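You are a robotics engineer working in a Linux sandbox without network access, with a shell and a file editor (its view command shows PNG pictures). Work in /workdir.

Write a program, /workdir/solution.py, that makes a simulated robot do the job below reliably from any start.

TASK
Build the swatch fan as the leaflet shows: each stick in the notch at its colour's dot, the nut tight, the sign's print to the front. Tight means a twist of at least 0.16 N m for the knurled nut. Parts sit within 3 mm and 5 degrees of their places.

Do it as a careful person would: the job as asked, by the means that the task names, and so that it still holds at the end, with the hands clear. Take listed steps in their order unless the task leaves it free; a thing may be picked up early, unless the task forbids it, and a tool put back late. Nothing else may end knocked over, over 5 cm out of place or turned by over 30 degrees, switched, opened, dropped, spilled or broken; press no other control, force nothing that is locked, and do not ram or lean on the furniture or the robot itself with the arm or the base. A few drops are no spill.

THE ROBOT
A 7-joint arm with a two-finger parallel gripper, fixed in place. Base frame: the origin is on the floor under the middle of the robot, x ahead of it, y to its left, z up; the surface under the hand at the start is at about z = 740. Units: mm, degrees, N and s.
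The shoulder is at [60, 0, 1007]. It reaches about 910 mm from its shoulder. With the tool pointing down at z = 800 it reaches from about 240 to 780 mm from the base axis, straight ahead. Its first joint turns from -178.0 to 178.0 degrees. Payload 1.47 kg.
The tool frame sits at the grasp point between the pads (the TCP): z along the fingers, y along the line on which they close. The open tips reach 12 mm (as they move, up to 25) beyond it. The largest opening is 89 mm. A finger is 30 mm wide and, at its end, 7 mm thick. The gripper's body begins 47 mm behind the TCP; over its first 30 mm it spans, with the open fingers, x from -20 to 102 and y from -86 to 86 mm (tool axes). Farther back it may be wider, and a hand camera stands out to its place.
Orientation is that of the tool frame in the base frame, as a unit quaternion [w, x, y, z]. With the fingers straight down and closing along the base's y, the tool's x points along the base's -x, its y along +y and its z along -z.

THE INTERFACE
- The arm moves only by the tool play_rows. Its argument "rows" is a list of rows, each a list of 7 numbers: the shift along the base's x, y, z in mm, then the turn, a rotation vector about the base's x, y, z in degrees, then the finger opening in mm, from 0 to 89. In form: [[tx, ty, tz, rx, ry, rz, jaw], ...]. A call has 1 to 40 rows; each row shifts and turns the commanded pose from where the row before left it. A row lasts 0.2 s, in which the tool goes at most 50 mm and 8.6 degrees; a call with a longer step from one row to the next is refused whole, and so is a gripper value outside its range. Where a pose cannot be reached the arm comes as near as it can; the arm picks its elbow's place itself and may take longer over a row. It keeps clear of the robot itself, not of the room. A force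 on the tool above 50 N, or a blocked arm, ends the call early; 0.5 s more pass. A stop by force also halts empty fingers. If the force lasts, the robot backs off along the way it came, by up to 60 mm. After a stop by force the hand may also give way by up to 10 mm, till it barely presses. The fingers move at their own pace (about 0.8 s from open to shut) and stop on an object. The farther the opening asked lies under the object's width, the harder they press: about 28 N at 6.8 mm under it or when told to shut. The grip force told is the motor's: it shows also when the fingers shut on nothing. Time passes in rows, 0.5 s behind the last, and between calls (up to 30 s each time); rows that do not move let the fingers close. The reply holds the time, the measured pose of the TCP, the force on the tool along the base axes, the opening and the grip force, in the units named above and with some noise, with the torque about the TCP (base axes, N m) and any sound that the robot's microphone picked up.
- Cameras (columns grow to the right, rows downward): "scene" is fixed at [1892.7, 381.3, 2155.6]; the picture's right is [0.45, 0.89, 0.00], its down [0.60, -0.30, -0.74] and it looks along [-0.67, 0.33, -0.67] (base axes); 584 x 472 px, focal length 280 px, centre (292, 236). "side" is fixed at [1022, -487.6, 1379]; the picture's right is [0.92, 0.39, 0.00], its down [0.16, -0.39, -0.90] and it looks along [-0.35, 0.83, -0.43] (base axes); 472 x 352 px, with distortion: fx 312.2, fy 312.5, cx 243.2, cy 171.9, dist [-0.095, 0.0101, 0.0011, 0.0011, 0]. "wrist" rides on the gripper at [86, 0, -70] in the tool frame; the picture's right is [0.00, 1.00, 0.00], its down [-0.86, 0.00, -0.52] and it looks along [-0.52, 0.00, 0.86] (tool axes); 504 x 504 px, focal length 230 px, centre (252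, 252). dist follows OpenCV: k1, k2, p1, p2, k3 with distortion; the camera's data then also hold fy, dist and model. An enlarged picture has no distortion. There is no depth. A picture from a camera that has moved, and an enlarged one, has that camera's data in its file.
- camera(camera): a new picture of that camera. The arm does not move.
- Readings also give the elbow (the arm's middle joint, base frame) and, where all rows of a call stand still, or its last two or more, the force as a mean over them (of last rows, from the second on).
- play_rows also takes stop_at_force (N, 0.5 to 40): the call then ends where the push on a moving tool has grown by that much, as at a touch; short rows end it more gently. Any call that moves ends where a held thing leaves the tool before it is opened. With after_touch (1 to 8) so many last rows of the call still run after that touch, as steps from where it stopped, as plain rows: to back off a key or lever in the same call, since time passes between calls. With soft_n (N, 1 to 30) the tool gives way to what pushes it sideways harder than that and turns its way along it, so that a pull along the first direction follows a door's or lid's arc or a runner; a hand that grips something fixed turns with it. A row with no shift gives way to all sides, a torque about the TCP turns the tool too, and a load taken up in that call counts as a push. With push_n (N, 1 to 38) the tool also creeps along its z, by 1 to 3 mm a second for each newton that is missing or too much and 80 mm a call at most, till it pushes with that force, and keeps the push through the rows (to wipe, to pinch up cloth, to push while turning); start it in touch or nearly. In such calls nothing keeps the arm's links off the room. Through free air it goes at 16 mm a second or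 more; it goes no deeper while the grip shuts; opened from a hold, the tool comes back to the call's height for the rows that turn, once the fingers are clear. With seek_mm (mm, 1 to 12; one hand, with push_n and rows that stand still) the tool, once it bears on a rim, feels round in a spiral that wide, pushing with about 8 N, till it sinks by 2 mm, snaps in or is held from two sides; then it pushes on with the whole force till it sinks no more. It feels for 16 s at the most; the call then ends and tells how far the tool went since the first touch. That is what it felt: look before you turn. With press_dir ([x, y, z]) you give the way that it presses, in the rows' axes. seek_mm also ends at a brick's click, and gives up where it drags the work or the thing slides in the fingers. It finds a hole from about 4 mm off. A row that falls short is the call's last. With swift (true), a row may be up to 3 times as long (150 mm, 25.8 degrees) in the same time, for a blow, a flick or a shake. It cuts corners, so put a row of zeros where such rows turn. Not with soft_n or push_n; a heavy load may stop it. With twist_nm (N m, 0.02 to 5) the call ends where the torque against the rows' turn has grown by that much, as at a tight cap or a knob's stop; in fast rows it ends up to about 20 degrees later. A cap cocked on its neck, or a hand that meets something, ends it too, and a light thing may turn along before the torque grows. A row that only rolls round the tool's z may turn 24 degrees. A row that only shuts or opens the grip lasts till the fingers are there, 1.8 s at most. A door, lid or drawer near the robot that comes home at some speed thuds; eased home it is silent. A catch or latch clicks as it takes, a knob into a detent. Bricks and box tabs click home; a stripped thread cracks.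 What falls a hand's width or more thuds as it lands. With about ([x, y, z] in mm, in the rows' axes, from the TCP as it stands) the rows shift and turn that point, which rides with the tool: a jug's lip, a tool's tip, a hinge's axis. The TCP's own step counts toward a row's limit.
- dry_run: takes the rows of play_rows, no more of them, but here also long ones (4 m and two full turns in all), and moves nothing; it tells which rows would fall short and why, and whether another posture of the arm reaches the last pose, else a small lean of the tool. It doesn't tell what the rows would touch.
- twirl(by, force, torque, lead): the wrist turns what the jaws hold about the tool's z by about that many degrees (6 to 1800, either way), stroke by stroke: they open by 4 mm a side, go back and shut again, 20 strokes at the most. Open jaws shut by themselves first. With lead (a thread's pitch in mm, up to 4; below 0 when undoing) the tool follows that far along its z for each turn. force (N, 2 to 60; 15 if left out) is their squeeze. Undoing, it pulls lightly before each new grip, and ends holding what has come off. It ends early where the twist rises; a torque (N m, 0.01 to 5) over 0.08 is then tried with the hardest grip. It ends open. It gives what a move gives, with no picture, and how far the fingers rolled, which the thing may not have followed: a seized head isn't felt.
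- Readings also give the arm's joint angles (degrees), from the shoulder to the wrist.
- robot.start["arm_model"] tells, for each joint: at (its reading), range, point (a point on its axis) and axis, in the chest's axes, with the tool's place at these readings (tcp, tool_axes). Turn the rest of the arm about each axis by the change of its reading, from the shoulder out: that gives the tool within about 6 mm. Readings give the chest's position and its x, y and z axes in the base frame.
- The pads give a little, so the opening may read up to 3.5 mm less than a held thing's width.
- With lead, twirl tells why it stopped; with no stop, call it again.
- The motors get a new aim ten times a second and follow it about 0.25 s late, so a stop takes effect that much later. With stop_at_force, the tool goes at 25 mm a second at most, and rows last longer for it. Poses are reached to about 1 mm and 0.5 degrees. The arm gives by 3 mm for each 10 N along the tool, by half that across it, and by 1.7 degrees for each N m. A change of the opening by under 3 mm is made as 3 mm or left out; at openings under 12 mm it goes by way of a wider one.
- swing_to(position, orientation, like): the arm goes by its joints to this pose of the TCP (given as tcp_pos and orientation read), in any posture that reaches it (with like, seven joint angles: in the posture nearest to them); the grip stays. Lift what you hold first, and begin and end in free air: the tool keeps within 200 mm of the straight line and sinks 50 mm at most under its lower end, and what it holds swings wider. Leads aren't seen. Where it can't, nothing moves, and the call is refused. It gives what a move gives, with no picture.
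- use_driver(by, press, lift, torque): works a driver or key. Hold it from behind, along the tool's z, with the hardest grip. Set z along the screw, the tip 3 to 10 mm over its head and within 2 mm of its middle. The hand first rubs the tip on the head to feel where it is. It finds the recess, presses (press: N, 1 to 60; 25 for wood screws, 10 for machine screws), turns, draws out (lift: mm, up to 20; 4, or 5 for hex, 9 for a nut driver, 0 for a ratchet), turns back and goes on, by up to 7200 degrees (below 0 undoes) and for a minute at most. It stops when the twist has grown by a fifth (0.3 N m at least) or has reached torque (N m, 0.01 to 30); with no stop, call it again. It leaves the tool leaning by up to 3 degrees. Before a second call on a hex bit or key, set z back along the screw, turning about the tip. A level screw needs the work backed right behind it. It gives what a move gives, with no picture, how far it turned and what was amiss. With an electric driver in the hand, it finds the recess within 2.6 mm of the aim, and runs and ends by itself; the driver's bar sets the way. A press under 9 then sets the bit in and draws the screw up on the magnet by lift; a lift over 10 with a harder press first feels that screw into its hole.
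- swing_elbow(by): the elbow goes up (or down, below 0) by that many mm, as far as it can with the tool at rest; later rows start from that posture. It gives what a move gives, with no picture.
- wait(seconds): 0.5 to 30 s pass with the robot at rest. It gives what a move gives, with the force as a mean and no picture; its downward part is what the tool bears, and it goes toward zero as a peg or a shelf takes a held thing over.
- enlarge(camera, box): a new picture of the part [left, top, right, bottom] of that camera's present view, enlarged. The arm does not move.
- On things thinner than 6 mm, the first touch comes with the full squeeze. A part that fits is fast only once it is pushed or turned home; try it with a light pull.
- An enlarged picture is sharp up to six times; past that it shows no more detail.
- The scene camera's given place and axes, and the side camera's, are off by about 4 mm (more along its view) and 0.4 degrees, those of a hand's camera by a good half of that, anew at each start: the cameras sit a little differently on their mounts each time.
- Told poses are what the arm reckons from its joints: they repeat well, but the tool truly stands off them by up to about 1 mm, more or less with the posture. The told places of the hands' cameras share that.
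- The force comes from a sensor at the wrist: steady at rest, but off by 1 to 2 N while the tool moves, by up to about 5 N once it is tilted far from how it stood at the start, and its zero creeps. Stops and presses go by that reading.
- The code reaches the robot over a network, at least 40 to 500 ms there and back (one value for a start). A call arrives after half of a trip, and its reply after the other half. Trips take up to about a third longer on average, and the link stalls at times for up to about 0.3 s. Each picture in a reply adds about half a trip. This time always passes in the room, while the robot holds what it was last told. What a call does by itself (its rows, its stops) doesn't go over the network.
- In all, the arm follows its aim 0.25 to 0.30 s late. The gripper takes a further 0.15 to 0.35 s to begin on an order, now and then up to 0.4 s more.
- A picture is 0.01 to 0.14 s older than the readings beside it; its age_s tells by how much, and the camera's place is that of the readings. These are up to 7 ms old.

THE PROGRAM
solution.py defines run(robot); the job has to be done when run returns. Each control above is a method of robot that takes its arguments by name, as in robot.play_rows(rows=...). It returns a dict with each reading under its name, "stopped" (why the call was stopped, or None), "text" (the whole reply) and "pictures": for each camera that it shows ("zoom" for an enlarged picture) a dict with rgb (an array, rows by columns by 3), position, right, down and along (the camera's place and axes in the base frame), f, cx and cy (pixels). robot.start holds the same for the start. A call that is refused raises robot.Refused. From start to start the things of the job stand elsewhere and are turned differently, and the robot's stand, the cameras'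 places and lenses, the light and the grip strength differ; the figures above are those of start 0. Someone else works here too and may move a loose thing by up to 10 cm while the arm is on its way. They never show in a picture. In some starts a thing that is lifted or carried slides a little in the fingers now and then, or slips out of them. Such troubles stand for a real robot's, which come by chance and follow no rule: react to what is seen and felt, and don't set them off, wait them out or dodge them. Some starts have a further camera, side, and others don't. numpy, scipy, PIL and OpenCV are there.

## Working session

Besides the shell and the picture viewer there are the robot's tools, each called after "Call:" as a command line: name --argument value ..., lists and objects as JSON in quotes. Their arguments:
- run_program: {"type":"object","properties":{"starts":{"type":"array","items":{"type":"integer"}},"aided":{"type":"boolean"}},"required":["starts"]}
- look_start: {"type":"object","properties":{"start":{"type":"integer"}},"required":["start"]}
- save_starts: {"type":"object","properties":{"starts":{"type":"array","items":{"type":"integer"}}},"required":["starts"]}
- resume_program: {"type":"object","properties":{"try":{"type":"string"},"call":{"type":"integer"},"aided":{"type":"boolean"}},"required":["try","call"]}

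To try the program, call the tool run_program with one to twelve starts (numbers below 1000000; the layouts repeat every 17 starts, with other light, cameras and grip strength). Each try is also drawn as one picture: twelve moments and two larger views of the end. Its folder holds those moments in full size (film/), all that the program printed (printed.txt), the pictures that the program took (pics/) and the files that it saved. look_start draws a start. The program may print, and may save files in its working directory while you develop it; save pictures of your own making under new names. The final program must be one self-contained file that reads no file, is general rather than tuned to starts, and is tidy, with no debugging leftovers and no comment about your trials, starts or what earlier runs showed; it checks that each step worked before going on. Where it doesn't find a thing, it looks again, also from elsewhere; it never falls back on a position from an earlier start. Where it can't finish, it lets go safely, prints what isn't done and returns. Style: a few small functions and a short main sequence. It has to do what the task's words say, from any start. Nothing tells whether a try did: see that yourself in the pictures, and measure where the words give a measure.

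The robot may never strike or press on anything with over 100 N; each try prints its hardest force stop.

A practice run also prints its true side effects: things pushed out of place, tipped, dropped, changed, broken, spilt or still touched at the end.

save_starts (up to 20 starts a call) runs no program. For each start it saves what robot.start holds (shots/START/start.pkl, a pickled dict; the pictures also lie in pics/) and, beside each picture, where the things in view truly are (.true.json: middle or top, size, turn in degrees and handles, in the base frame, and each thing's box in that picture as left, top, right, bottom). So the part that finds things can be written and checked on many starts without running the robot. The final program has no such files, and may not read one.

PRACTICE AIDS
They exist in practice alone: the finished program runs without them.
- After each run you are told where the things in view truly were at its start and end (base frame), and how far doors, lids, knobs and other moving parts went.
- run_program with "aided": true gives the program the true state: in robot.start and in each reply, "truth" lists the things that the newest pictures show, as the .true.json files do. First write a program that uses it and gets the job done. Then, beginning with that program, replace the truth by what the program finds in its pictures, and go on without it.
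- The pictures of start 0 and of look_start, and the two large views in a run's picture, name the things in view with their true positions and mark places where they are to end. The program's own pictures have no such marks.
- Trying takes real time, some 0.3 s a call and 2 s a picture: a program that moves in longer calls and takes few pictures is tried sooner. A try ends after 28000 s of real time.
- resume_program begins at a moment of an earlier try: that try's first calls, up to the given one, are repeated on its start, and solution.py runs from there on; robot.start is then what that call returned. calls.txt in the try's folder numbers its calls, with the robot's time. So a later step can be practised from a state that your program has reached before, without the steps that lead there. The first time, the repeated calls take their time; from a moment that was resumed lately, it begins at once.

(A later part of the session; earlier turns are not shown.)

Call:
run_program --starts '[114,115,116,117,118,119,120,121,122,123,124,125]'

```text
start 114: the program ran to its end; ended at 1117 s after 507 calls; force stops 0; side effects: none; picture: runs/036_start114/film.png
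truly, at the start (base frame, mm): swatch fan stand middle [370.0, 401.0, 787.0], turned -51.0 degrees; white swatch stick middle [540.0, 257.0, 760.0], turned -42.0 degrees; yellow swatch stick middle [641.0, 167.0, 760.0], turned -42.0 degrees; red swatch stick middle [607.0, 197.0, 760.0], turned -42.0 degrees; blue swatch stick middle [674.0, 137.0, 760.0], turned -42.0 degrees; green swatch stick middle [506.0, 287.0, 760.0], turned -42.0 degrees; black swatch stick middle [573.0, 227.0, 760.0], turned -42.0 degrees; shade sign middle [547.0, 104.0, 765.0], turned -42.0 degrees; knurled nut middle [461.0, 180.0, 755.0], turned -42.0 degrees; right swatch fan board middle [572.0, 192.0, 750.0], turned -42.0 degrees
truly, at the end (base frame, mm): swatch fan stand middle [369.0, 400.0, 787.0], turned -51.0 degrees; spacer collar middle [359.0, 392.0, 760.0], turned 44.0 degrees; white swatch stick middle [328.0, 447.0, 769.0], turned 29.0 degrees; beige swatch stick middle [342.0, 453.0, 773.0], turned 14.0 degrees; yellow swatch stick middle [358.0, 455.0, 777.0], turned 0.0 degrees; orange swatch stick middle [374.0, 452.0, 781.0], turned -15.0 degrees; red swatch stick middle [389.0, 447.0, 785.0], turned -29.0 degrees; pink swatch stick middle [402.0, 437.0, 790.0], turned -44.0 degrees; purple swatch stick middle [412.0, 424.0, 794.0], turned -58.0 degrees; blue swatch stick middle [419.0, 410.0, 798.0], turned -73.0 degrees; teal swatch stick middle [422.0, 395.0, 802.0], turned -87.0 degrees; green swatch stick middle [420.0, 378.0, 806.0], turned -102.0 degrees; brown swatch stick middle [415.0, 363.0, 810.0], turned -116.0 degrees; black swatch stick middle [406.0, 349.0, 814.0], turned -131.0 degrees; cover disc middle [358.0, 391.0, 816.0], turned -93.0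 degrees; shade sign middle [311.0, 354.0, 771.0], turned -51.0 degrees
Trouble with the collar: the fingers missed it
The swatch fan is built.

start 115: the program ran to its end; ended at 1042 s after 447 calls; force stops 0; side effects: none; picture: runs/036_start115/film.png
truly, at the start (base frame, mm): swatch fan stand middle [507.0, -88.0, 787.0], turned -170.0 degrees; spacer collar middle [359.0, 236.0, 754.0], turned -143.0 degrees; white swatch stick middle [492.0, -357.0, 760.0], turned -86.0 degrees; beige swatch stick middle [485.0, 194.0, 760.0], turned -90.0 degrees; yellow swatch stick middle [500.0, -492.0, 760.0], turned -86.0 degrees; orange swatch stick middle [485.0, 104.0, 760.0], turned -90.0 degrees; red swatch stick middle [497.0, -447.0, 760.0], turned -86.0 degrees; pink swatch stick middle [484.0, 284.0, 760.0], turned -90.0 degrees; purple swatch stick middle [485.0, 59.0, 760.0], turned -90.0 degrees; blue swatch stick middle [503.0, -537.0, 760.0], turned -86.0 degrees; teal swatch stick middle [484.0, 239.0, 760.0], turned -90.0 degrees; green swatch stick middle [489.0, -312.0, 760.0], turned -86.0 degrees; brown swatch stick middle [485.0, 149.0, 760.0], turned -90.0 degrees; black swatch stick middle [495.0, -402.0, 760.0], turned -86.0 degrees; cover disc middle [375.0, 171.0, 759.0], turned -90.0 degrees; steel washer middle [376.0, 91.0, 761.0], turned -90.0 degrees
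truly, at the end (base frame, mm): swatch fan stand middle [506.0, -87.0, 787.0], turned -170.0 degrees; spacer collar middle [504.0, -73.0, 760.0], turned -58.0 degrees; white swatch stick middle [568.0, -73.0, 769.0], turned -90.0 degrees; beige swatch stick middle [565.0, -89.0, 773.0], turned -105.0 degrees; yellow swatch stick middle [560.0, -105.0, 777.0], turned -119.0 degrees; orange swatch stick middle [550.0, -118.0, 781.0], turned -134.0 degrees; red swatch stick middle [538.0, -127.0, 786.0], turned -148.0 degrees; pink swatch stick middle [523.0, -134.0, 790.0], turned -163.0 degrees; purple swatch stick middle [506.0, -137.0, 794.0], turned -178.0 degrees; blue swatch stick middle [491.0, -136.0, 798.0], turned 168.0 degrees; teal swatch stick middle [476.0, -130.0, 802.0], turned 153.0 degrees; green swatch stick middle [462.0, -121.0, 806.0], turned 139.0 degrees; brown swatch stick middle [452.0, -110.0, 810.0], turned 125.0 degrees; black swatch stick middle [444.0, -94.0, 814.0], turned 110.0 degrees; cover disc middle [504.0, -74.0, 816.0], turned 27.0 degrees; shade sign middle [494.0, -14.0, 771.0], turned -170.0 degrees
The swatch fan is built.

start 116: the program ran to its end; ended at 1077 s after 454 calls; force stops 0; side effects: none; picture: runs/036_start116/film.png
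truly, at the start (base frame, mm): swatch fan stand middle [409.0, 385.0, 787.0], turned -50.0 degrees; white swatch stick middle [599.0, 253.0, 760.0], turned -42.0 degrees; beige swatch stick middle [238.0, 635.0, 760.0], turned -46.0 degrees; yellow swatch stick middle [700.0, 163.0, 760.0], turned -42.0 degrees; orange swatch stick middle [301.0, 570.0, 760.0], turned -46.0 degrees; red swatch stick middle [666.0, 193.0, 760.0], turned -42.0 degrees; pink swatch stick middle [175.0, 699.0, 760.0], turned -46.0 degrees; purple swatch stick middle [332.0, 538.0, 760.0], turned -46.0 degrees; blue swatch stick middle [733.0, 132.0, 760.0], turned -42.0 degrees; teal swatch stick middle [207.0, 667.0, 760.0], turned -46.0 degrees; green swatch stick middle [566.0, 283.0, 760.0], turned -42.0 degrees; brown swatch stick middle [269.0, 602.0, 760.0], turned -46.0 degrees; black swatch stick middle [633.0, 223.0, 760.0], turned -42.0 degrees; cover disc middle [175.0, 542.0, 759.0], turned -46.0 degrees; shade sign middle [606.0, 100.0, 765.0], turned -42.0 degrees; knurled nut middle [520.0, 177.0, 755.0], turned -42.0 degrees
truly, at the end (base frame, mm): swatch fan stand middle [409.0, 385.0, 787.0], turned -50.0 degrees; spacer collar middle [399.0, 376.0, 760.0], turned -87.0 degrees; white swatch stick middle [366.0, 431.0, 769.0], turned 30.0 degrees; beige swatch stick middle [381.0, 438.0, 773.0], turned 16.0 degrees; yellow swatch stick middle [397.0, 439.0, 777.0], turned 1.0 degrees; orange swatch stick middle [413.0, 437.0, 781.0], turned -14.0 degrees; red swatch stick middle [428.0, 432.0, 785.0], turned -28.0 degrees; pink swatch stick middle [441.0, 422.0, 790.0], turned -43.0 degrees; purple swatch stick middle [452.0, 410.0, 794.0], turned -58.0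 degrees; blue swatch stick middle [458.0, 395.0, 798.0], turned -72.0 degrees; teal swatch stick middle [461.0, 380.0, 802.0], turned -87.0 degrees; green swatch stick middle [460.0, 364.0, 806.0], turned -101.0 degrees; brown swatch stick middle [455.0, 349.0, 810.0], turned -116.0 degrees; black swatch stick middle [446.0, 335.0, 814.0], turned -130.0 degrees; cover disc middle [398.0, 376.0, 816.0], turned 58.0 degrees; shade sign middle [352.0, 338.0, 771.0], turned -50.0 degrees
Trouble with the sign: the held thing left the tool; the commanded pose is now the measured one
The swatch fan is built.

start 117: the program ran to its end; ended at 957 s after 454 calls; force stops 0; side effects: none; picture: runs/036_start117/film.png
truly, at the start (base frame, mm): swatch fan stand middle [499.0, 258.0, 787.0], turned -150.0 degrees; spacer collar middle [264.0, 303.0, 746.0], turned 112.0 degrees; white swatch stick middle [664.0, 86.0, 760.0], turned -38.0 degrees; beige swatch stick middle [300.0, 509.0, 760.0], turned -41.0 degrees; yellow swatch stick middle [771.0, 3.0, 760.0], turned -38.0 degrees; orange swatch stick middle [368.0, 450.0, 760.0], turned -41.0 degrees; red swatch stick middle [735.0, 31.0, 760.0], turned -38.0 degrees; pink swatch stick middle [232.0, 568.0, 760.0], turned -41.0 degrees; purple swatch stick middle [402.0, 420.0, 760.0], turned -41.0 degrees; blue swatch stick middle [807.0, -24.0, 760.0], turned -38.0 degrees; teal swatch stick middle [266.0, 538.0, 760.0], turned -41.0 degrees; green swatch stick middle [628.0, 113.0, 760.0], turned -38.0 degrees; brown swatch stick middle [334.0, 479.0, 760.0], turned -41.0 degrees; black swatch stick middle [700.0, 58.0, 760.0], turned -38.0 degrees; cover disc middle [245.0, 411.0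, 759.0], turned -41.0 degrees; steel washer middle [305.0, 359.0, 761.0], turned -41.0 degrees
truly, at the end (base frame, mm): swatch fan stand middle [499.0, 258.0, 787.0], turned -150.0 degrees; spacer collar middle [491.0, 270.0, 760.0], turned -161.0 degrees; white swatch stick middle [551.0, 292.0, 769.0], turned -69.0 degrees; beige swatch stick middle [555.0, 276.0, 773.0], turned -84.0 degrees; yellow swatch stick middle [554.0, 261.0, 777.0], turned -99.0 degrees; orange swatch stick middle [550.0, 245.0, 781.0], turned -114.0 degrees; red swatch stick middle [542.0, 232.0, 785.0], turned -128.0 degrees; pink swatch stick middle [530.0, 220.0, 790.0], turned -143.0 degrees; purple swatch stick middle [515.0, 212.0, 794.0], turned -157.0 degrees; blue swatch stick middle [500.0, 208.0, 798.0], turned -172.0 degrees; teal swatch stick middle [484.0, 208.0, 802.0], turned 173.0 degrees; green swatch stick middle [469.0, 211.0, 806.0], turned 159.0 degrees; brown swatch stick middle [455.0, 219.0, 810.0], turned 145.0 degrees; black swatch stick middle [443.0, 230.0, 814.0], turned 130.0 degrees; cover disc middle [491.0, 271.0, 816.0], turned 7.0 degrees; shade sign middle [461.0, 322.0, 771.0], turned -150.0 degrees
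The swatch fan is built.

start 118: the program ran to its end; ended at 1149 s after 497 calls; force stops 0; side effects: none; picture: runs/036_start118/film.png
truly, at the start (base frame, mm): swatch fan stand middle [536.0, 302.0, 787.0], turned 144.0 degrees; white swatch stick middle [722.0, 145.0, 760.0], turned -43.0 degrees; beige swatch stick middle [297.0, 551.0, 760.0], turned -39.0 degrees; yellow swatch stick middle [821.0, 53.0, 760.0], turned -43.0 degrees; orange swatch stick middle [368.0, 495.0, 760.0], turned -39.0 degrees; red swatch stick middle [788.0, 83.0, 760.0], turned -43.0 degrees; pink swatch stick middle [227.0, 607.0, 760.0], turned -39.0 degrees; purple swatch stick middle [403.0, 467.0, 760.0], turned -39.0 degrees; blue swatch stick middle [853.0, 22.0, 760.0], turned -43.0 degrees; teal swatch stick middle [262.0, 579.0, 760.0], turned -39.0 degrees; green swatch stick middle [689.0, 175.0, 760.0], turned -43.0 degrees; brown swatch stick middle [332.0, 523.0, 760.0], turned -39.0 degrees; black swatch stick middle [755.0, 114.0, 760.0], turned -43.0 degrees; cover disc middle [246.0, 451.0, 759.0], turned -39.0 degrees; steel washer middle [309.0, 401.0, 761.0], turned -39.0 degrees; shade sign middle [726.0, -9.0, 765.0], turned -43.0 degrees
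truly, at the end (base frame, mm): swatch fan stand middle [536.0, 302.0, 787.0], turned 144.0 degrees; spacer collar middle [545.0, 314.0, 760.0], turned 121.0 degrees; white swatch stick middle [588.0, 268.0, 769.0], turned -136.0 degrees; beige swatch stick middle [576.0, 258.0, 773.0], turned -151.0 degrees; yellow swatch stick middle [561.0, 252.0, 777.0], turned -165.0 degrees; orange swatch stick middle [546.0, 250.0, 781.0], turned -180.0 degrees; red swatch stick middle [529.0, 253.0, 785.0], turned 166.0 degrees; pink swatch stick middle [514.0, 259.0, 790.0], turned 151.0 degrees; purple swatch stick middle [502.0, 268.0, 794.0], turned 136.0 degrees; blue swatch stick middle [491.0, 280.0, 798.0], turned 122.0 degrees; teal swatch stick middle [485.0, 295.0, 802.0], turned 107.0 degrees; green swatch stick middle [482.0, 311.0, 806.0], turned 93.0 degrees; brown swatch stick middle [482.0, 327.0, 810.0], turned 78.0 degrees; black swatch stick middle [489.0, 342.0, 814.0], turned 64.0 degrees; cover disc middle [545.0, 314.0, 816.0], turned -32.0 degrees; shade sign middle [579.0, 362.0, 771.0], turned 144.0 degrees
The swatch fan is built.

start 119: the program ran to its end; ended at 981 s after 437 calls; force stops 0; side effects: none; picture: runs/036_start119/film.png
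truly, at the start (base frame, mm): swatch fan stand middle [490.0, 317.0, 787.0], turned -49.0 degrees; white swatch stick middle [663.0, 169.0, 760.0], turned -38.0 degrees; beige swatch stick middle [271.0, 579.0, 760.0], turned -45.0 degrees; yellow swatch stick middle [769.0, 86.0, 760.0], turned -38.0 degrees; orange swatch stick middle [335.0, 516.0, 760.0], turned -45.0 degrees; red swatch stick middle [734.0, 114.0, 760.0], turned -38.0 degrees; pink swatch stick middle [207.0, 642.0, 760.0], turned -45.0 degrees; purple swatch stick middle [367.0, 484.0, 760.0], turned -45.0 degrees; blue swatch stick middle [805.0, 59.0, 760.0], turned -38.0 degrees; teal swatch stick middle [239.0, 611.0, 760.0], turned -45.0 degrees; green swatch stick middle [627.0, 197.0, 760.0], turned -38.0 degrees; brown swatch stick middle [303.0, 547.0, 760.0], turned -45.0 degrees; black swatch stick middle [698.0, 142.0, 760.0], turned -38.0 degrees; cover disc middle [210.0, 485.0, 759.0], turned -45.0 degrees; steel washer middle [267.0, 429.0, 761.0], turned -45.0 degrees; shade sign middle [680.0, 17.0, 765.0], turned -38.0 degrees
truly, at the end (base frame, mm): swatch fan stand middle [490.0, 317.0, 787.0], turned -49.0 degrees; spacer collar middle [479.0, 308.0, 760.0], turned -9.0 degrees; white swatch stick middle [446.0, 362.0, 769.0], turned 31.0 degrees; beige swatch stick middle [461.0, 369.0, 773.0], turned 16.0 degrees; yellow swatch stick middle [478.0, 370.0, 777.0], turned 2.0 degrees; orange swatch stick middle [493.0, 369.0, 781.0], turned -13.0 degrees; red swatch stick middle [508.0, 364.0, 786.0], turned -27.0 degrees; pink swatch stick middle [522.0, 355.0, 790.0], turned -42.0 degrees; purple swatch stick middle [532.0, 343.0, 794.0], turned -57.0 degrees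; blue swatch stick middle [539.0, 328.0, 798.0], turned -71.0 degrees; teal swatch stick middle [543.0, 312.0, 802.0], turned -86.0 degrees; green swatch stick middle [541.0, 296.0, 806.0], turned -100.0 degrees; brown swatch stick middle [537.0, 281.0, 810.0], turned -115.0 degrees; black swatch stick middle [528.0, 267.0, 814.0], turned -129.0 degrees; cover disc middle [478.0, 308.0, 816.0], turned -149.0 degrees; shade sign middle [433.0, 269.0, 771.0], turned -49.0 degrees
The swatch fan is built.

start 120: the program ran to its end; ended at 1035 s after 444 calls; force stops 0; side effects: none; picture: runs/036_start120/film.png
truly, at the start (base frame, mm): swatch fan stand middle [482.0, 333.0, 787.0], turned -49.0 degrees; white swatch stick middle [652.0, 144.0, 760.0], turned -25.0 degrees; beige swatch stick middle [273.0, 549.0, 760.0], turned -48.0 degrees; yellow swatch stick middle [774.0, 87.0, 760.0], turned -25.0 degrees; orange swatch stick middle [333.0, 482.0, 760.0], turned -48.0 degrees; red swatch stick middle [733.0, 106.0, 760.0], turned -25.0 degrees; pink swatch stick middle [212.0, 615.0, 760.0], turned -48.0 degrees; purple swatch stick middle [363.0, 448.0, 760.0], turned -48.0 degrees; blue swatch stick middle [815.0, 68.0, 760.0], turned -25.0 degrees; teal swatch stick middle [243.0, 582.0, 760.0], turned -48.0 degrees; green swatch stick middle [611.0, 164.0, 760.0], turned -25.0 degrees; brown swatch stick middle [303.0, 515.0, 760.0], turned -48.0 degrees; black swatch stick middle [693.0, 125.0, 760.0], turned -25.0 degrees; cover disc middle [207.0, 458.0, 759.0], turned -48.0 degrees; steel washer middle [260.0, 399.0, 761.0], turned -48.0 degrees; shade sign middle [703.0, 0.0, 765.0], turned -25.0 degrees
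truly, at the end (base frame, mm): swatch fan stand middle [481.0, 333.0, 787.0], turned -49.0 degrees; spacer collar middle [470.0, 324.0, 760.0], turned -36.0 degrees; white swatch stick middle [438.0, 378.0, 769.0], turned 31.0 degrees; beige swatch stick middle [452.0, 384.0, 773.0], turned 17.0 degrees; yellow swatch stick middle [468.0, 386.0, 777.0], turned 2.0 degrees; orange swatch stick middle [485.0, 385.0, 781.0], turned -12.0 degrees; red swatch stick middle [499.0, 381.0, 786.0], turned -27.0 degrees; pink swatch stick middle [513.0, 371.0, 790.0], turned -42.0 degrees; purple swatch stick middle [523.0, 359.0, 794.0], turned -56.0 degrees; blue swatch stick middle [531.0, 344.0, 798.0], turned -71.0 degrees; teal swatch stick middle [534.0, 329.0, 802.0], turned -85.0 degrees; green swatch stick middle [534.0, 313.0, 806.0], turned -100.0 degrees; brown swatch stick middle [529.0, 298.0, 810.0], turned -114.0 degrees; black swatch stick middle [520.0, 283.0, 814.0], turned -129.0 degrees; cover disc middle [471.0, 323.0, 816.0], turned -152.0 degrees; shade sign middle [426.0, 283.0, 771.0], turned -48.0 degrees
The swatch fan is built.

start 121: the program ran to its end; ended at 981 s after 460 calls; force stops 0; side effects: none; picture: runs/036_start121/film.png
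truly, at the start (base frame, mm): swatch fan stand middle [498.0, 363.0, 787.0], turned 58.0 degrees; spacer collar middle [162.0, 490.0, 746.0], turned -49.0 degrees; white swatch stick middle [647.0, 210.0, 760.0], turned -32.0 degrees; beige swatch stick middle [289.0, 604.0, 760.0], turned -48.0 degrees; yellow swatch stick middle [761.0, 138.0, 760.0], turned -32.0 degrees; orange swatch stick middle [349.0, 537.0, 760.0], turned -48.0 degrees; red swatch stick middle [723.0, 162.0, 760.0], turned -32.0 degrees; pink swatch stick middle [229.0, 671.0, 760.0], turned -48.0 degrees; purple swatch stick middle [379.0, 504.0, 760.0], turned -48.0 degrees; blue swatch stick middle [800.0, 114.0, 760.0], turned -32.0 degrees; teal swatch stick middle [259.0, 638.0, 760.0], turned -48.0 degrees; green swatch stick middle [609.0, 234.0, 760.0], turned -32.0 degrees; brown swatch stick middle [319.0, 571.0, 760.0], turned -48.0 degrees; black swatch stick middle [685.0, 186.0, 760.0], turned -32.0 degrees; cover disc middle [222.0, 514.0, 759.0], turned -48.0 degrees; steel washer middle [276.0, 455.0, 761.0], turned -48.0 degrees
truly, at the end (base frame, mm): swatch fan stand middle [498.0, 363.0, 787.0], turned 58.0 degrees; spacer collar middle [510.0, 355.0, 760.0], turned -127.0 degrees; white swatch stick middle [468.0, 308.0, 769.0], turned 138.0 degrees; beige swatch stick middle [458.0, 321.0, 773.0], turned 124.0 degrees; yellow swatch stick middle [450.0, 334.0, 777.0], turned 109.0 degrees; orange swatch stick middle [448.0, 350.0, 781.0], turned 95.0 degrees; red swatch stick middle [449.0, 367.0, 785.0], turned 80.0 degrees; pink swatch stick middle [453.0, 382.0, 790.0], turned 66.0 degrees; purple swatch stick middle [461.0, 395.0, 794.0], turned 51.0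 degrees; blue swatch stick middle [472.0, 406.0, 798.0], turned 36.0 degrees; teal swatch stick middle [487.0, 415.0, 802.0], turned 22.0 degrees; green swatch stick middle [502.0, 418.0, 806.0], turned 7.0 degrees; brown swatch stick middle [518.0, 418.0, 810.0], turned -7.0 degrees; black swatch stick middle [534.0, 414.0, 814.0], turned -22.0 degrees; cover disc middle [510.0, 355.0, 816.0], turned 55.0 degrees; shade sign middle [562.0, 324.0, 771.0], turned 58.0 degrees
The swatch fan is built.

start 122: the program ran to its end; ended at 997 s after 457 calls; force stops 0; side effects: none; picture: runs/036_start122/film.png
truly, at the start (base frame, mm): swatch fan stand middle [429.0, 327.0, 787.0], turned -50.0 degrees; spacer collar middle [52.0, 557.0, 750.0], turned 47.0 degrees; white swatch stick middle [620.0, 190.0, 760.0], turned -49.0 degrees; beige swatch stick middle [228.0, 554.0, 760.0], turned -44.0 degrees; yellow swatch stick middle [709.0, 89.0, 760.0], turned -49.0 degrees; orange swatch stick middle [292.0, 491.0, 760.0], turned -44.0 degrees; red swatch stick middle [679.0, 123.0, 760.0], turned -49.0 degrees; pink swatch stick middle [163.0, 617.0, 760.0], turned -44.0 degrees; purple swatch stick middle [325.0, 460.0, 760.0], turned -44.0 degrees; blue swatch stick middle [739.0, 55.0, 760.0], turned -49.0 degrees; teal swatch stick middle [195.0, 585.0, 760.0], turned -44.0 degrees; green swatch stick middle [590.0, 224.0, 760.0], turned -49.0 degrees; brown swatch stick middle [260.0, 523.0, 760.0], turned -44.0 degrees; black swatch stick middle [650.0, 156.0, 760.0], turned -49.0 degrees; cover disc middle [168.0, 460.0, 759.0], turned -44.0 degrees; shade sign middle [609.0, 37.0, 765.0], turned -49.0 degrees
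truly, at the end (base frame, mm): swatch fan stand middle [428.0, 326.0, 787.0], turned -50.0 degrees; spacer collar middle [417.0, 317.0, 760.0], turned 142.0 degrees; white swatch stick middle [385.0, 372.0, 769.0], turned 30.0 degrees; beige swatch stick middle [401.0, 378.0, 773.0], turned 15.0 degrees; yellow swatch stick middle [416.0, 380.0, 777.0], turned 1.0 degrees; orange swatch stick middle [433.0, 379.0, 781.0], turned -13.0 degrees; red swatch stick middle [447.0, 373.0, 785.0], turned -28.0 degrees; pink swatch stick middle [460.0, 364.0, 790.0], turned -43.0 degrees; purple swatch stick middle [471.0, 352.0, 794.0], turned -57.0 degrees; blue swatch stick middle [478.0, 336.0, 798.0], turned -72.0 degrees; teal swatch stick middle [481.0, 322.0, 802.0], turned -86.0 degrees; green swatch stick middle [480.0, 306.0, 806.0], turned -101.0 degrees; brown swatch stick middle [475.0, 291.0, 810.0], turned -115.0 degrees; black swatch stick middle [466.0, 276.0, 814.0], turned -130.0 degrees; cover disc middle [418.0, 318.0, 816.0], turned -149.0 degrees; shade sign middle [371.0, 279.0, 771.0], turned -50.0 degrees
The swatch fan is built.

start 123: the program ran to its end; ended at 991 s after 433 calls; force stops 0; side effects: none; picture: runs/036_start123/film.png
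truly, at the start (base frame, mm): swatch fan stand middle [449.0, 24.0, 787.0], turned -87.0 degrees; spacer collar middle [351.0, 310.0, 746.0], turned 150.0 degrees; white swatch stick middle [544.0, -209.0, 760.0], turned -95.0 degrees; beige swatch stick middle [512.0, 373.0, 760.0], turned -89.0 degrees; yellow swatch stick middle [532.0, -343.0, 760.0], turned -95.0 degrees; orange swatch stick middle [514.0, 283.0, 760.0], turned -89.0 degrees; red swatch stick middle [536.0, -298.0, 760.0], turned -95.0 degrees; pink swatch stick middle [510.0, 463.0, 760.0], turned -89.0 degrees; purple swatch stick middle [514.0, 238.0, 760.0], turned -89.0 degrees; blue swatch stick middle [528.0, -388.0, 760.0], turned -95.0 degrees; teal swatch stick middle [511.0, 418.0, 760.0], turned -89.0 degrees; green swatch stick middle [548.0, -164.0, 760.0], turned -95.0 degrees; brown swatch stick middle [513.0, 328.0, 760.0], turned -89.0 degrees; black swatch stick middle [540.0, -254.0, 760.0], turned -95.0 degrees; cover disc middle [403.0, 349.0, 759.0], turned -89.0 degrees; steel washer middle [404.0, 269.0, 761.0], turned -89.0 degrees
truly, at the end (base frame, mm): swatch fan stand middle [448.0, 25.0, 787.0], turned -87.0 degrees; spacer collar middle [434.0, 24.0, 760.0], turned 64.0 degrees; white swatch stick middle [442.0, 87.0, 769.0], turned -7.0 degrees; beige swatch stick middle [458.0, 83.0, 773.0], turned -22.0 degrees; yellow swatch stick middle [472.0, 75.0, 777.0], turned -37.0 degrees; orange swatch stick middle [483.0, 64.0, 781.0], turned -51.0 degrees; red swatch stick middle [492.0, 50.0, 785.0], turned -65.0 degrees; pink swatch stick middle [496.0, 34.0, 790.0], turned -80.0 degrees; purple swatch stick middle [498.0, 18.0, 794.0], turned -95.0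 degrees; blue swatch stick middle [494.0, 3.0, 798.0], turned -109.0 degrees; teal swatch stick middle [487.0, -11.0, 802.0], turned -124.0 degrees; green swatch stick middle [477.0, -24.0, 806.0], turned -138.0 degrees; brown swatch stick middle [463.0, -33.0, 810.0], turned -153.0 degrees; black swatch stick middle [448.0, -38.0, 814.0], turned -167.0 degrees; cover disc middle [434.0, 24.0, 816.0], turned -163.0 degrees; shade sign middle [374.0, 21.0, 771.0], turned -87.0 degrees
The swatch fan is built.

start 124: the program ran to its end; ended at 1349 s after 568 calls; force stops 0; side effects: none; picture: runs/036_start124/film.png
truly, at the start (base frame, mm): swatch fan stand middle [528.0, 294.0, 787.0], turned 26.0 degrees; spacer collar middle [184.0, 553.0, 746.0], turned 140.0 degrees; white swatch stick middle [730.0, 159.0, 760.0], turned -42.0 degrees; beige swatch stick middle [371.0, 567.0, 760.0], turned -44.0 degrees; yellow swatch stick middle [830.0, 68.0, 760.0], turned -42.0 degrees; orange swatch stick middle [436.0, 505.0, 760.0], turned -44.0 degrees; red swatch stick middle [797.0, 98.0, 760.0], turned -42.0 degrees; pink swatch stick middle [306.0, 630.0, 760.0], turned -44.0 degrees; purple swatch stick middle [468.0, 474.0, 760.0], turned -44.0 degrees; blue swatch stick middle [864.0, 38.0, 760.0], turned -42.0 degrees; teal swatch stick middle [339.0, 599.0, 760.0], turned -44.0 degrees; green swatch stick middle [696.0, 189.0, 760.0], turned -42.0 degrees; brown swatch stick middle [404.0, 536.0, 760.0], turned -44.0 degrees; black swatch stick middle [763.0, 129.0, 760.0], turned -42.0 degrees; cover disc middle [311.0, 473.0, 759.0], turned -44.0 degrees; steel washer middle [369.0, 418.0, 761.0], turned -44.0 degrees
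truly, at the end (base frame, mm): swatch fan stand middle [527.0, 294.0, 787.0], turned 26.0 degrees; spacer collar middle [533.0, 281.0, 760.0], turned 168.0 degrees; white swatch stick middle [472.0, 263.0, 769.0], turned 106.0 degrees; beige swatch stick middle [470.0, 279.0, 773.0], turned 91.0 degrees; yellow swatch stick middle [472.0, 295.0, 777.0], turned 77.0 degrees; orange swatch stick middle [477.0, 310.0, 781.0], turned 62.0 degrees; red swatch stick middle [487.0, 323.0, 785.0], turned 48.0 degrees; pink swatch stick middle [499.0, 334.0, 790.0], turned 33.0 degrees; purple swatch stick middle [513.0, 341.0, 794.0], turned 19.0 degrees; blue swatch stick middle [529.0, 344.0, 798.0], turned 4.0 degrees; teal swatch stick middle [545.0, 343.0, 802.0], turned -11.0 degrees; green swatch stick middle [560.0, 339.0, 806.0], turned -25.0 degrees; brown swatch stick middle [573.0, 330.0, 810.0], turned -40.0 degrees; black swatch stick middle [584.0, 318.0, 814.0], turned -54.0 degrees; cover disc middle [534.0, 282.0, 816.0], turned 53.0 degrees; shade sign middle [560.0, 227.0, 771.0], turned 26.0 degrees
Trouble with the nut: the fingers missed it
The swatch fan is built.

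start 125: the program ran to its end; ended at 940 s after 433 calls; force stops 0; side effects: none; picture: runs/036_start125/film.png
truly, at the start (base frame, mm): swatch fan stand middle [417.0, 311.0, 787.0], turned 135.0 degrees; white swatch stick middle [603.0, 178.0, 760.0], turned -40.0 degrees; beige swatch stick middle [248.0, 565.0, 760.0], turned -41.0 degrees; yellow swatch stick middle [706.0, 91.0, 760.0], turned -40.0 degrees; orange swatch stick middle [317.0, 506.0, 760.0], turned -41.0 degrees; red swatch stick middle [672.0, 120.0, 760.0], turned -40.0 degrees; pink swatch stick middle [180.0, 624.0, 760.0], turned -41.0 degrees; purple swatch stick middle [351.0, 477.0, 760.0], turned -41.0 degrees; blue swatch stick middle [740.0, 61.0, 760.0], turned -40.0 degrees; teal swatch stick middle [214.0, 594.0, 760.0], turned -41.0 degrees; green swatch stick middle [569.0, 207.0, 760.0], turned -40.0 degrees; brown swatch stick middle [283.0, 535.0, 760.0], turned -41.0 degrees; black swatch stick middle [637.0, 149.0, 760.0], turned -40.0 degrees; shade sign middle [614.0, 25.0, 765.0], turned -40.0 degrees; knurled nut middle [526.0, 99.0, 755.0], turned -40.0 degrees; right swatch fan board middle [637.0, 113.0, 750.0], turned -40.0 degrees
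truly, at the end (base frame, mm): swatch fan stand middle [416.0, 311.0, 787.0], turned 135.0 degrees; spacer collar middle [426.0, 321.0, 760.0], turned 24.0 degrees; white swatch stick middle [462.0, 270.0, 769.0], turned -145.0 degrees; beige swatch stick middle [448.0, 262.0, 773.0], turned -159.0 degrees; yellow swatch stick middle [434.0, 258.0, 777.0], turned -174.0 degrees; orange swatch stick middle [417.0, 258.0, 781.0], turned 172.0 degrees; red swatch stick middle [402.0, 262.0, 785.0], turned 157.0 degrees; pink swatch stick middle [388.0, 271.0, 790.0], turned 143.0 degrees; purple swatch stick middle [376.0, 282.0, 794.0], turned 128.0 degrees; blue swatch stick middle [368.0, 297.0, 798.0], turned 114.0 degrees; teal swatch stick middle [364.0, 311.0, 802.0], turned 99.0 degrees; green swatch stick middle [363.0, 328.0, 806.0], turned 85.0 degrees; brown swatch stick middle [366.0, 343.0, 810.0], turned 70.0 degrees; black swatch stick middle [374.0, 357.0, 814.0], turned 55.0 degrees; cover disc middle [426.0, 322.0, 816.0], turned -39.0 degrees; shade sign middle [468.0, 365.0, 771.0], turned 135.0 degrees
The swatch fan is built.
```

```bash
cd /workdir && cmp solution.py final_036.py && echo same && ls runs | tail -15 && ls runs/036_start116 && cat runs/036_start116/printed.txt | tail -30
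```

```text
same
032_start86
034_start110
035_start98
036_start114
036_start115
036_start116
036_start117
036_start118
036_start119
036_start120
036_start121
036_start122
036_start123
036_start124
036_start125
calls.txt
film
film.png
pics
printed.txt
solution.py
Trouble with the sign: the held thing left the tool; the commanded pose is now the measured one
The swatch fan is built.
```

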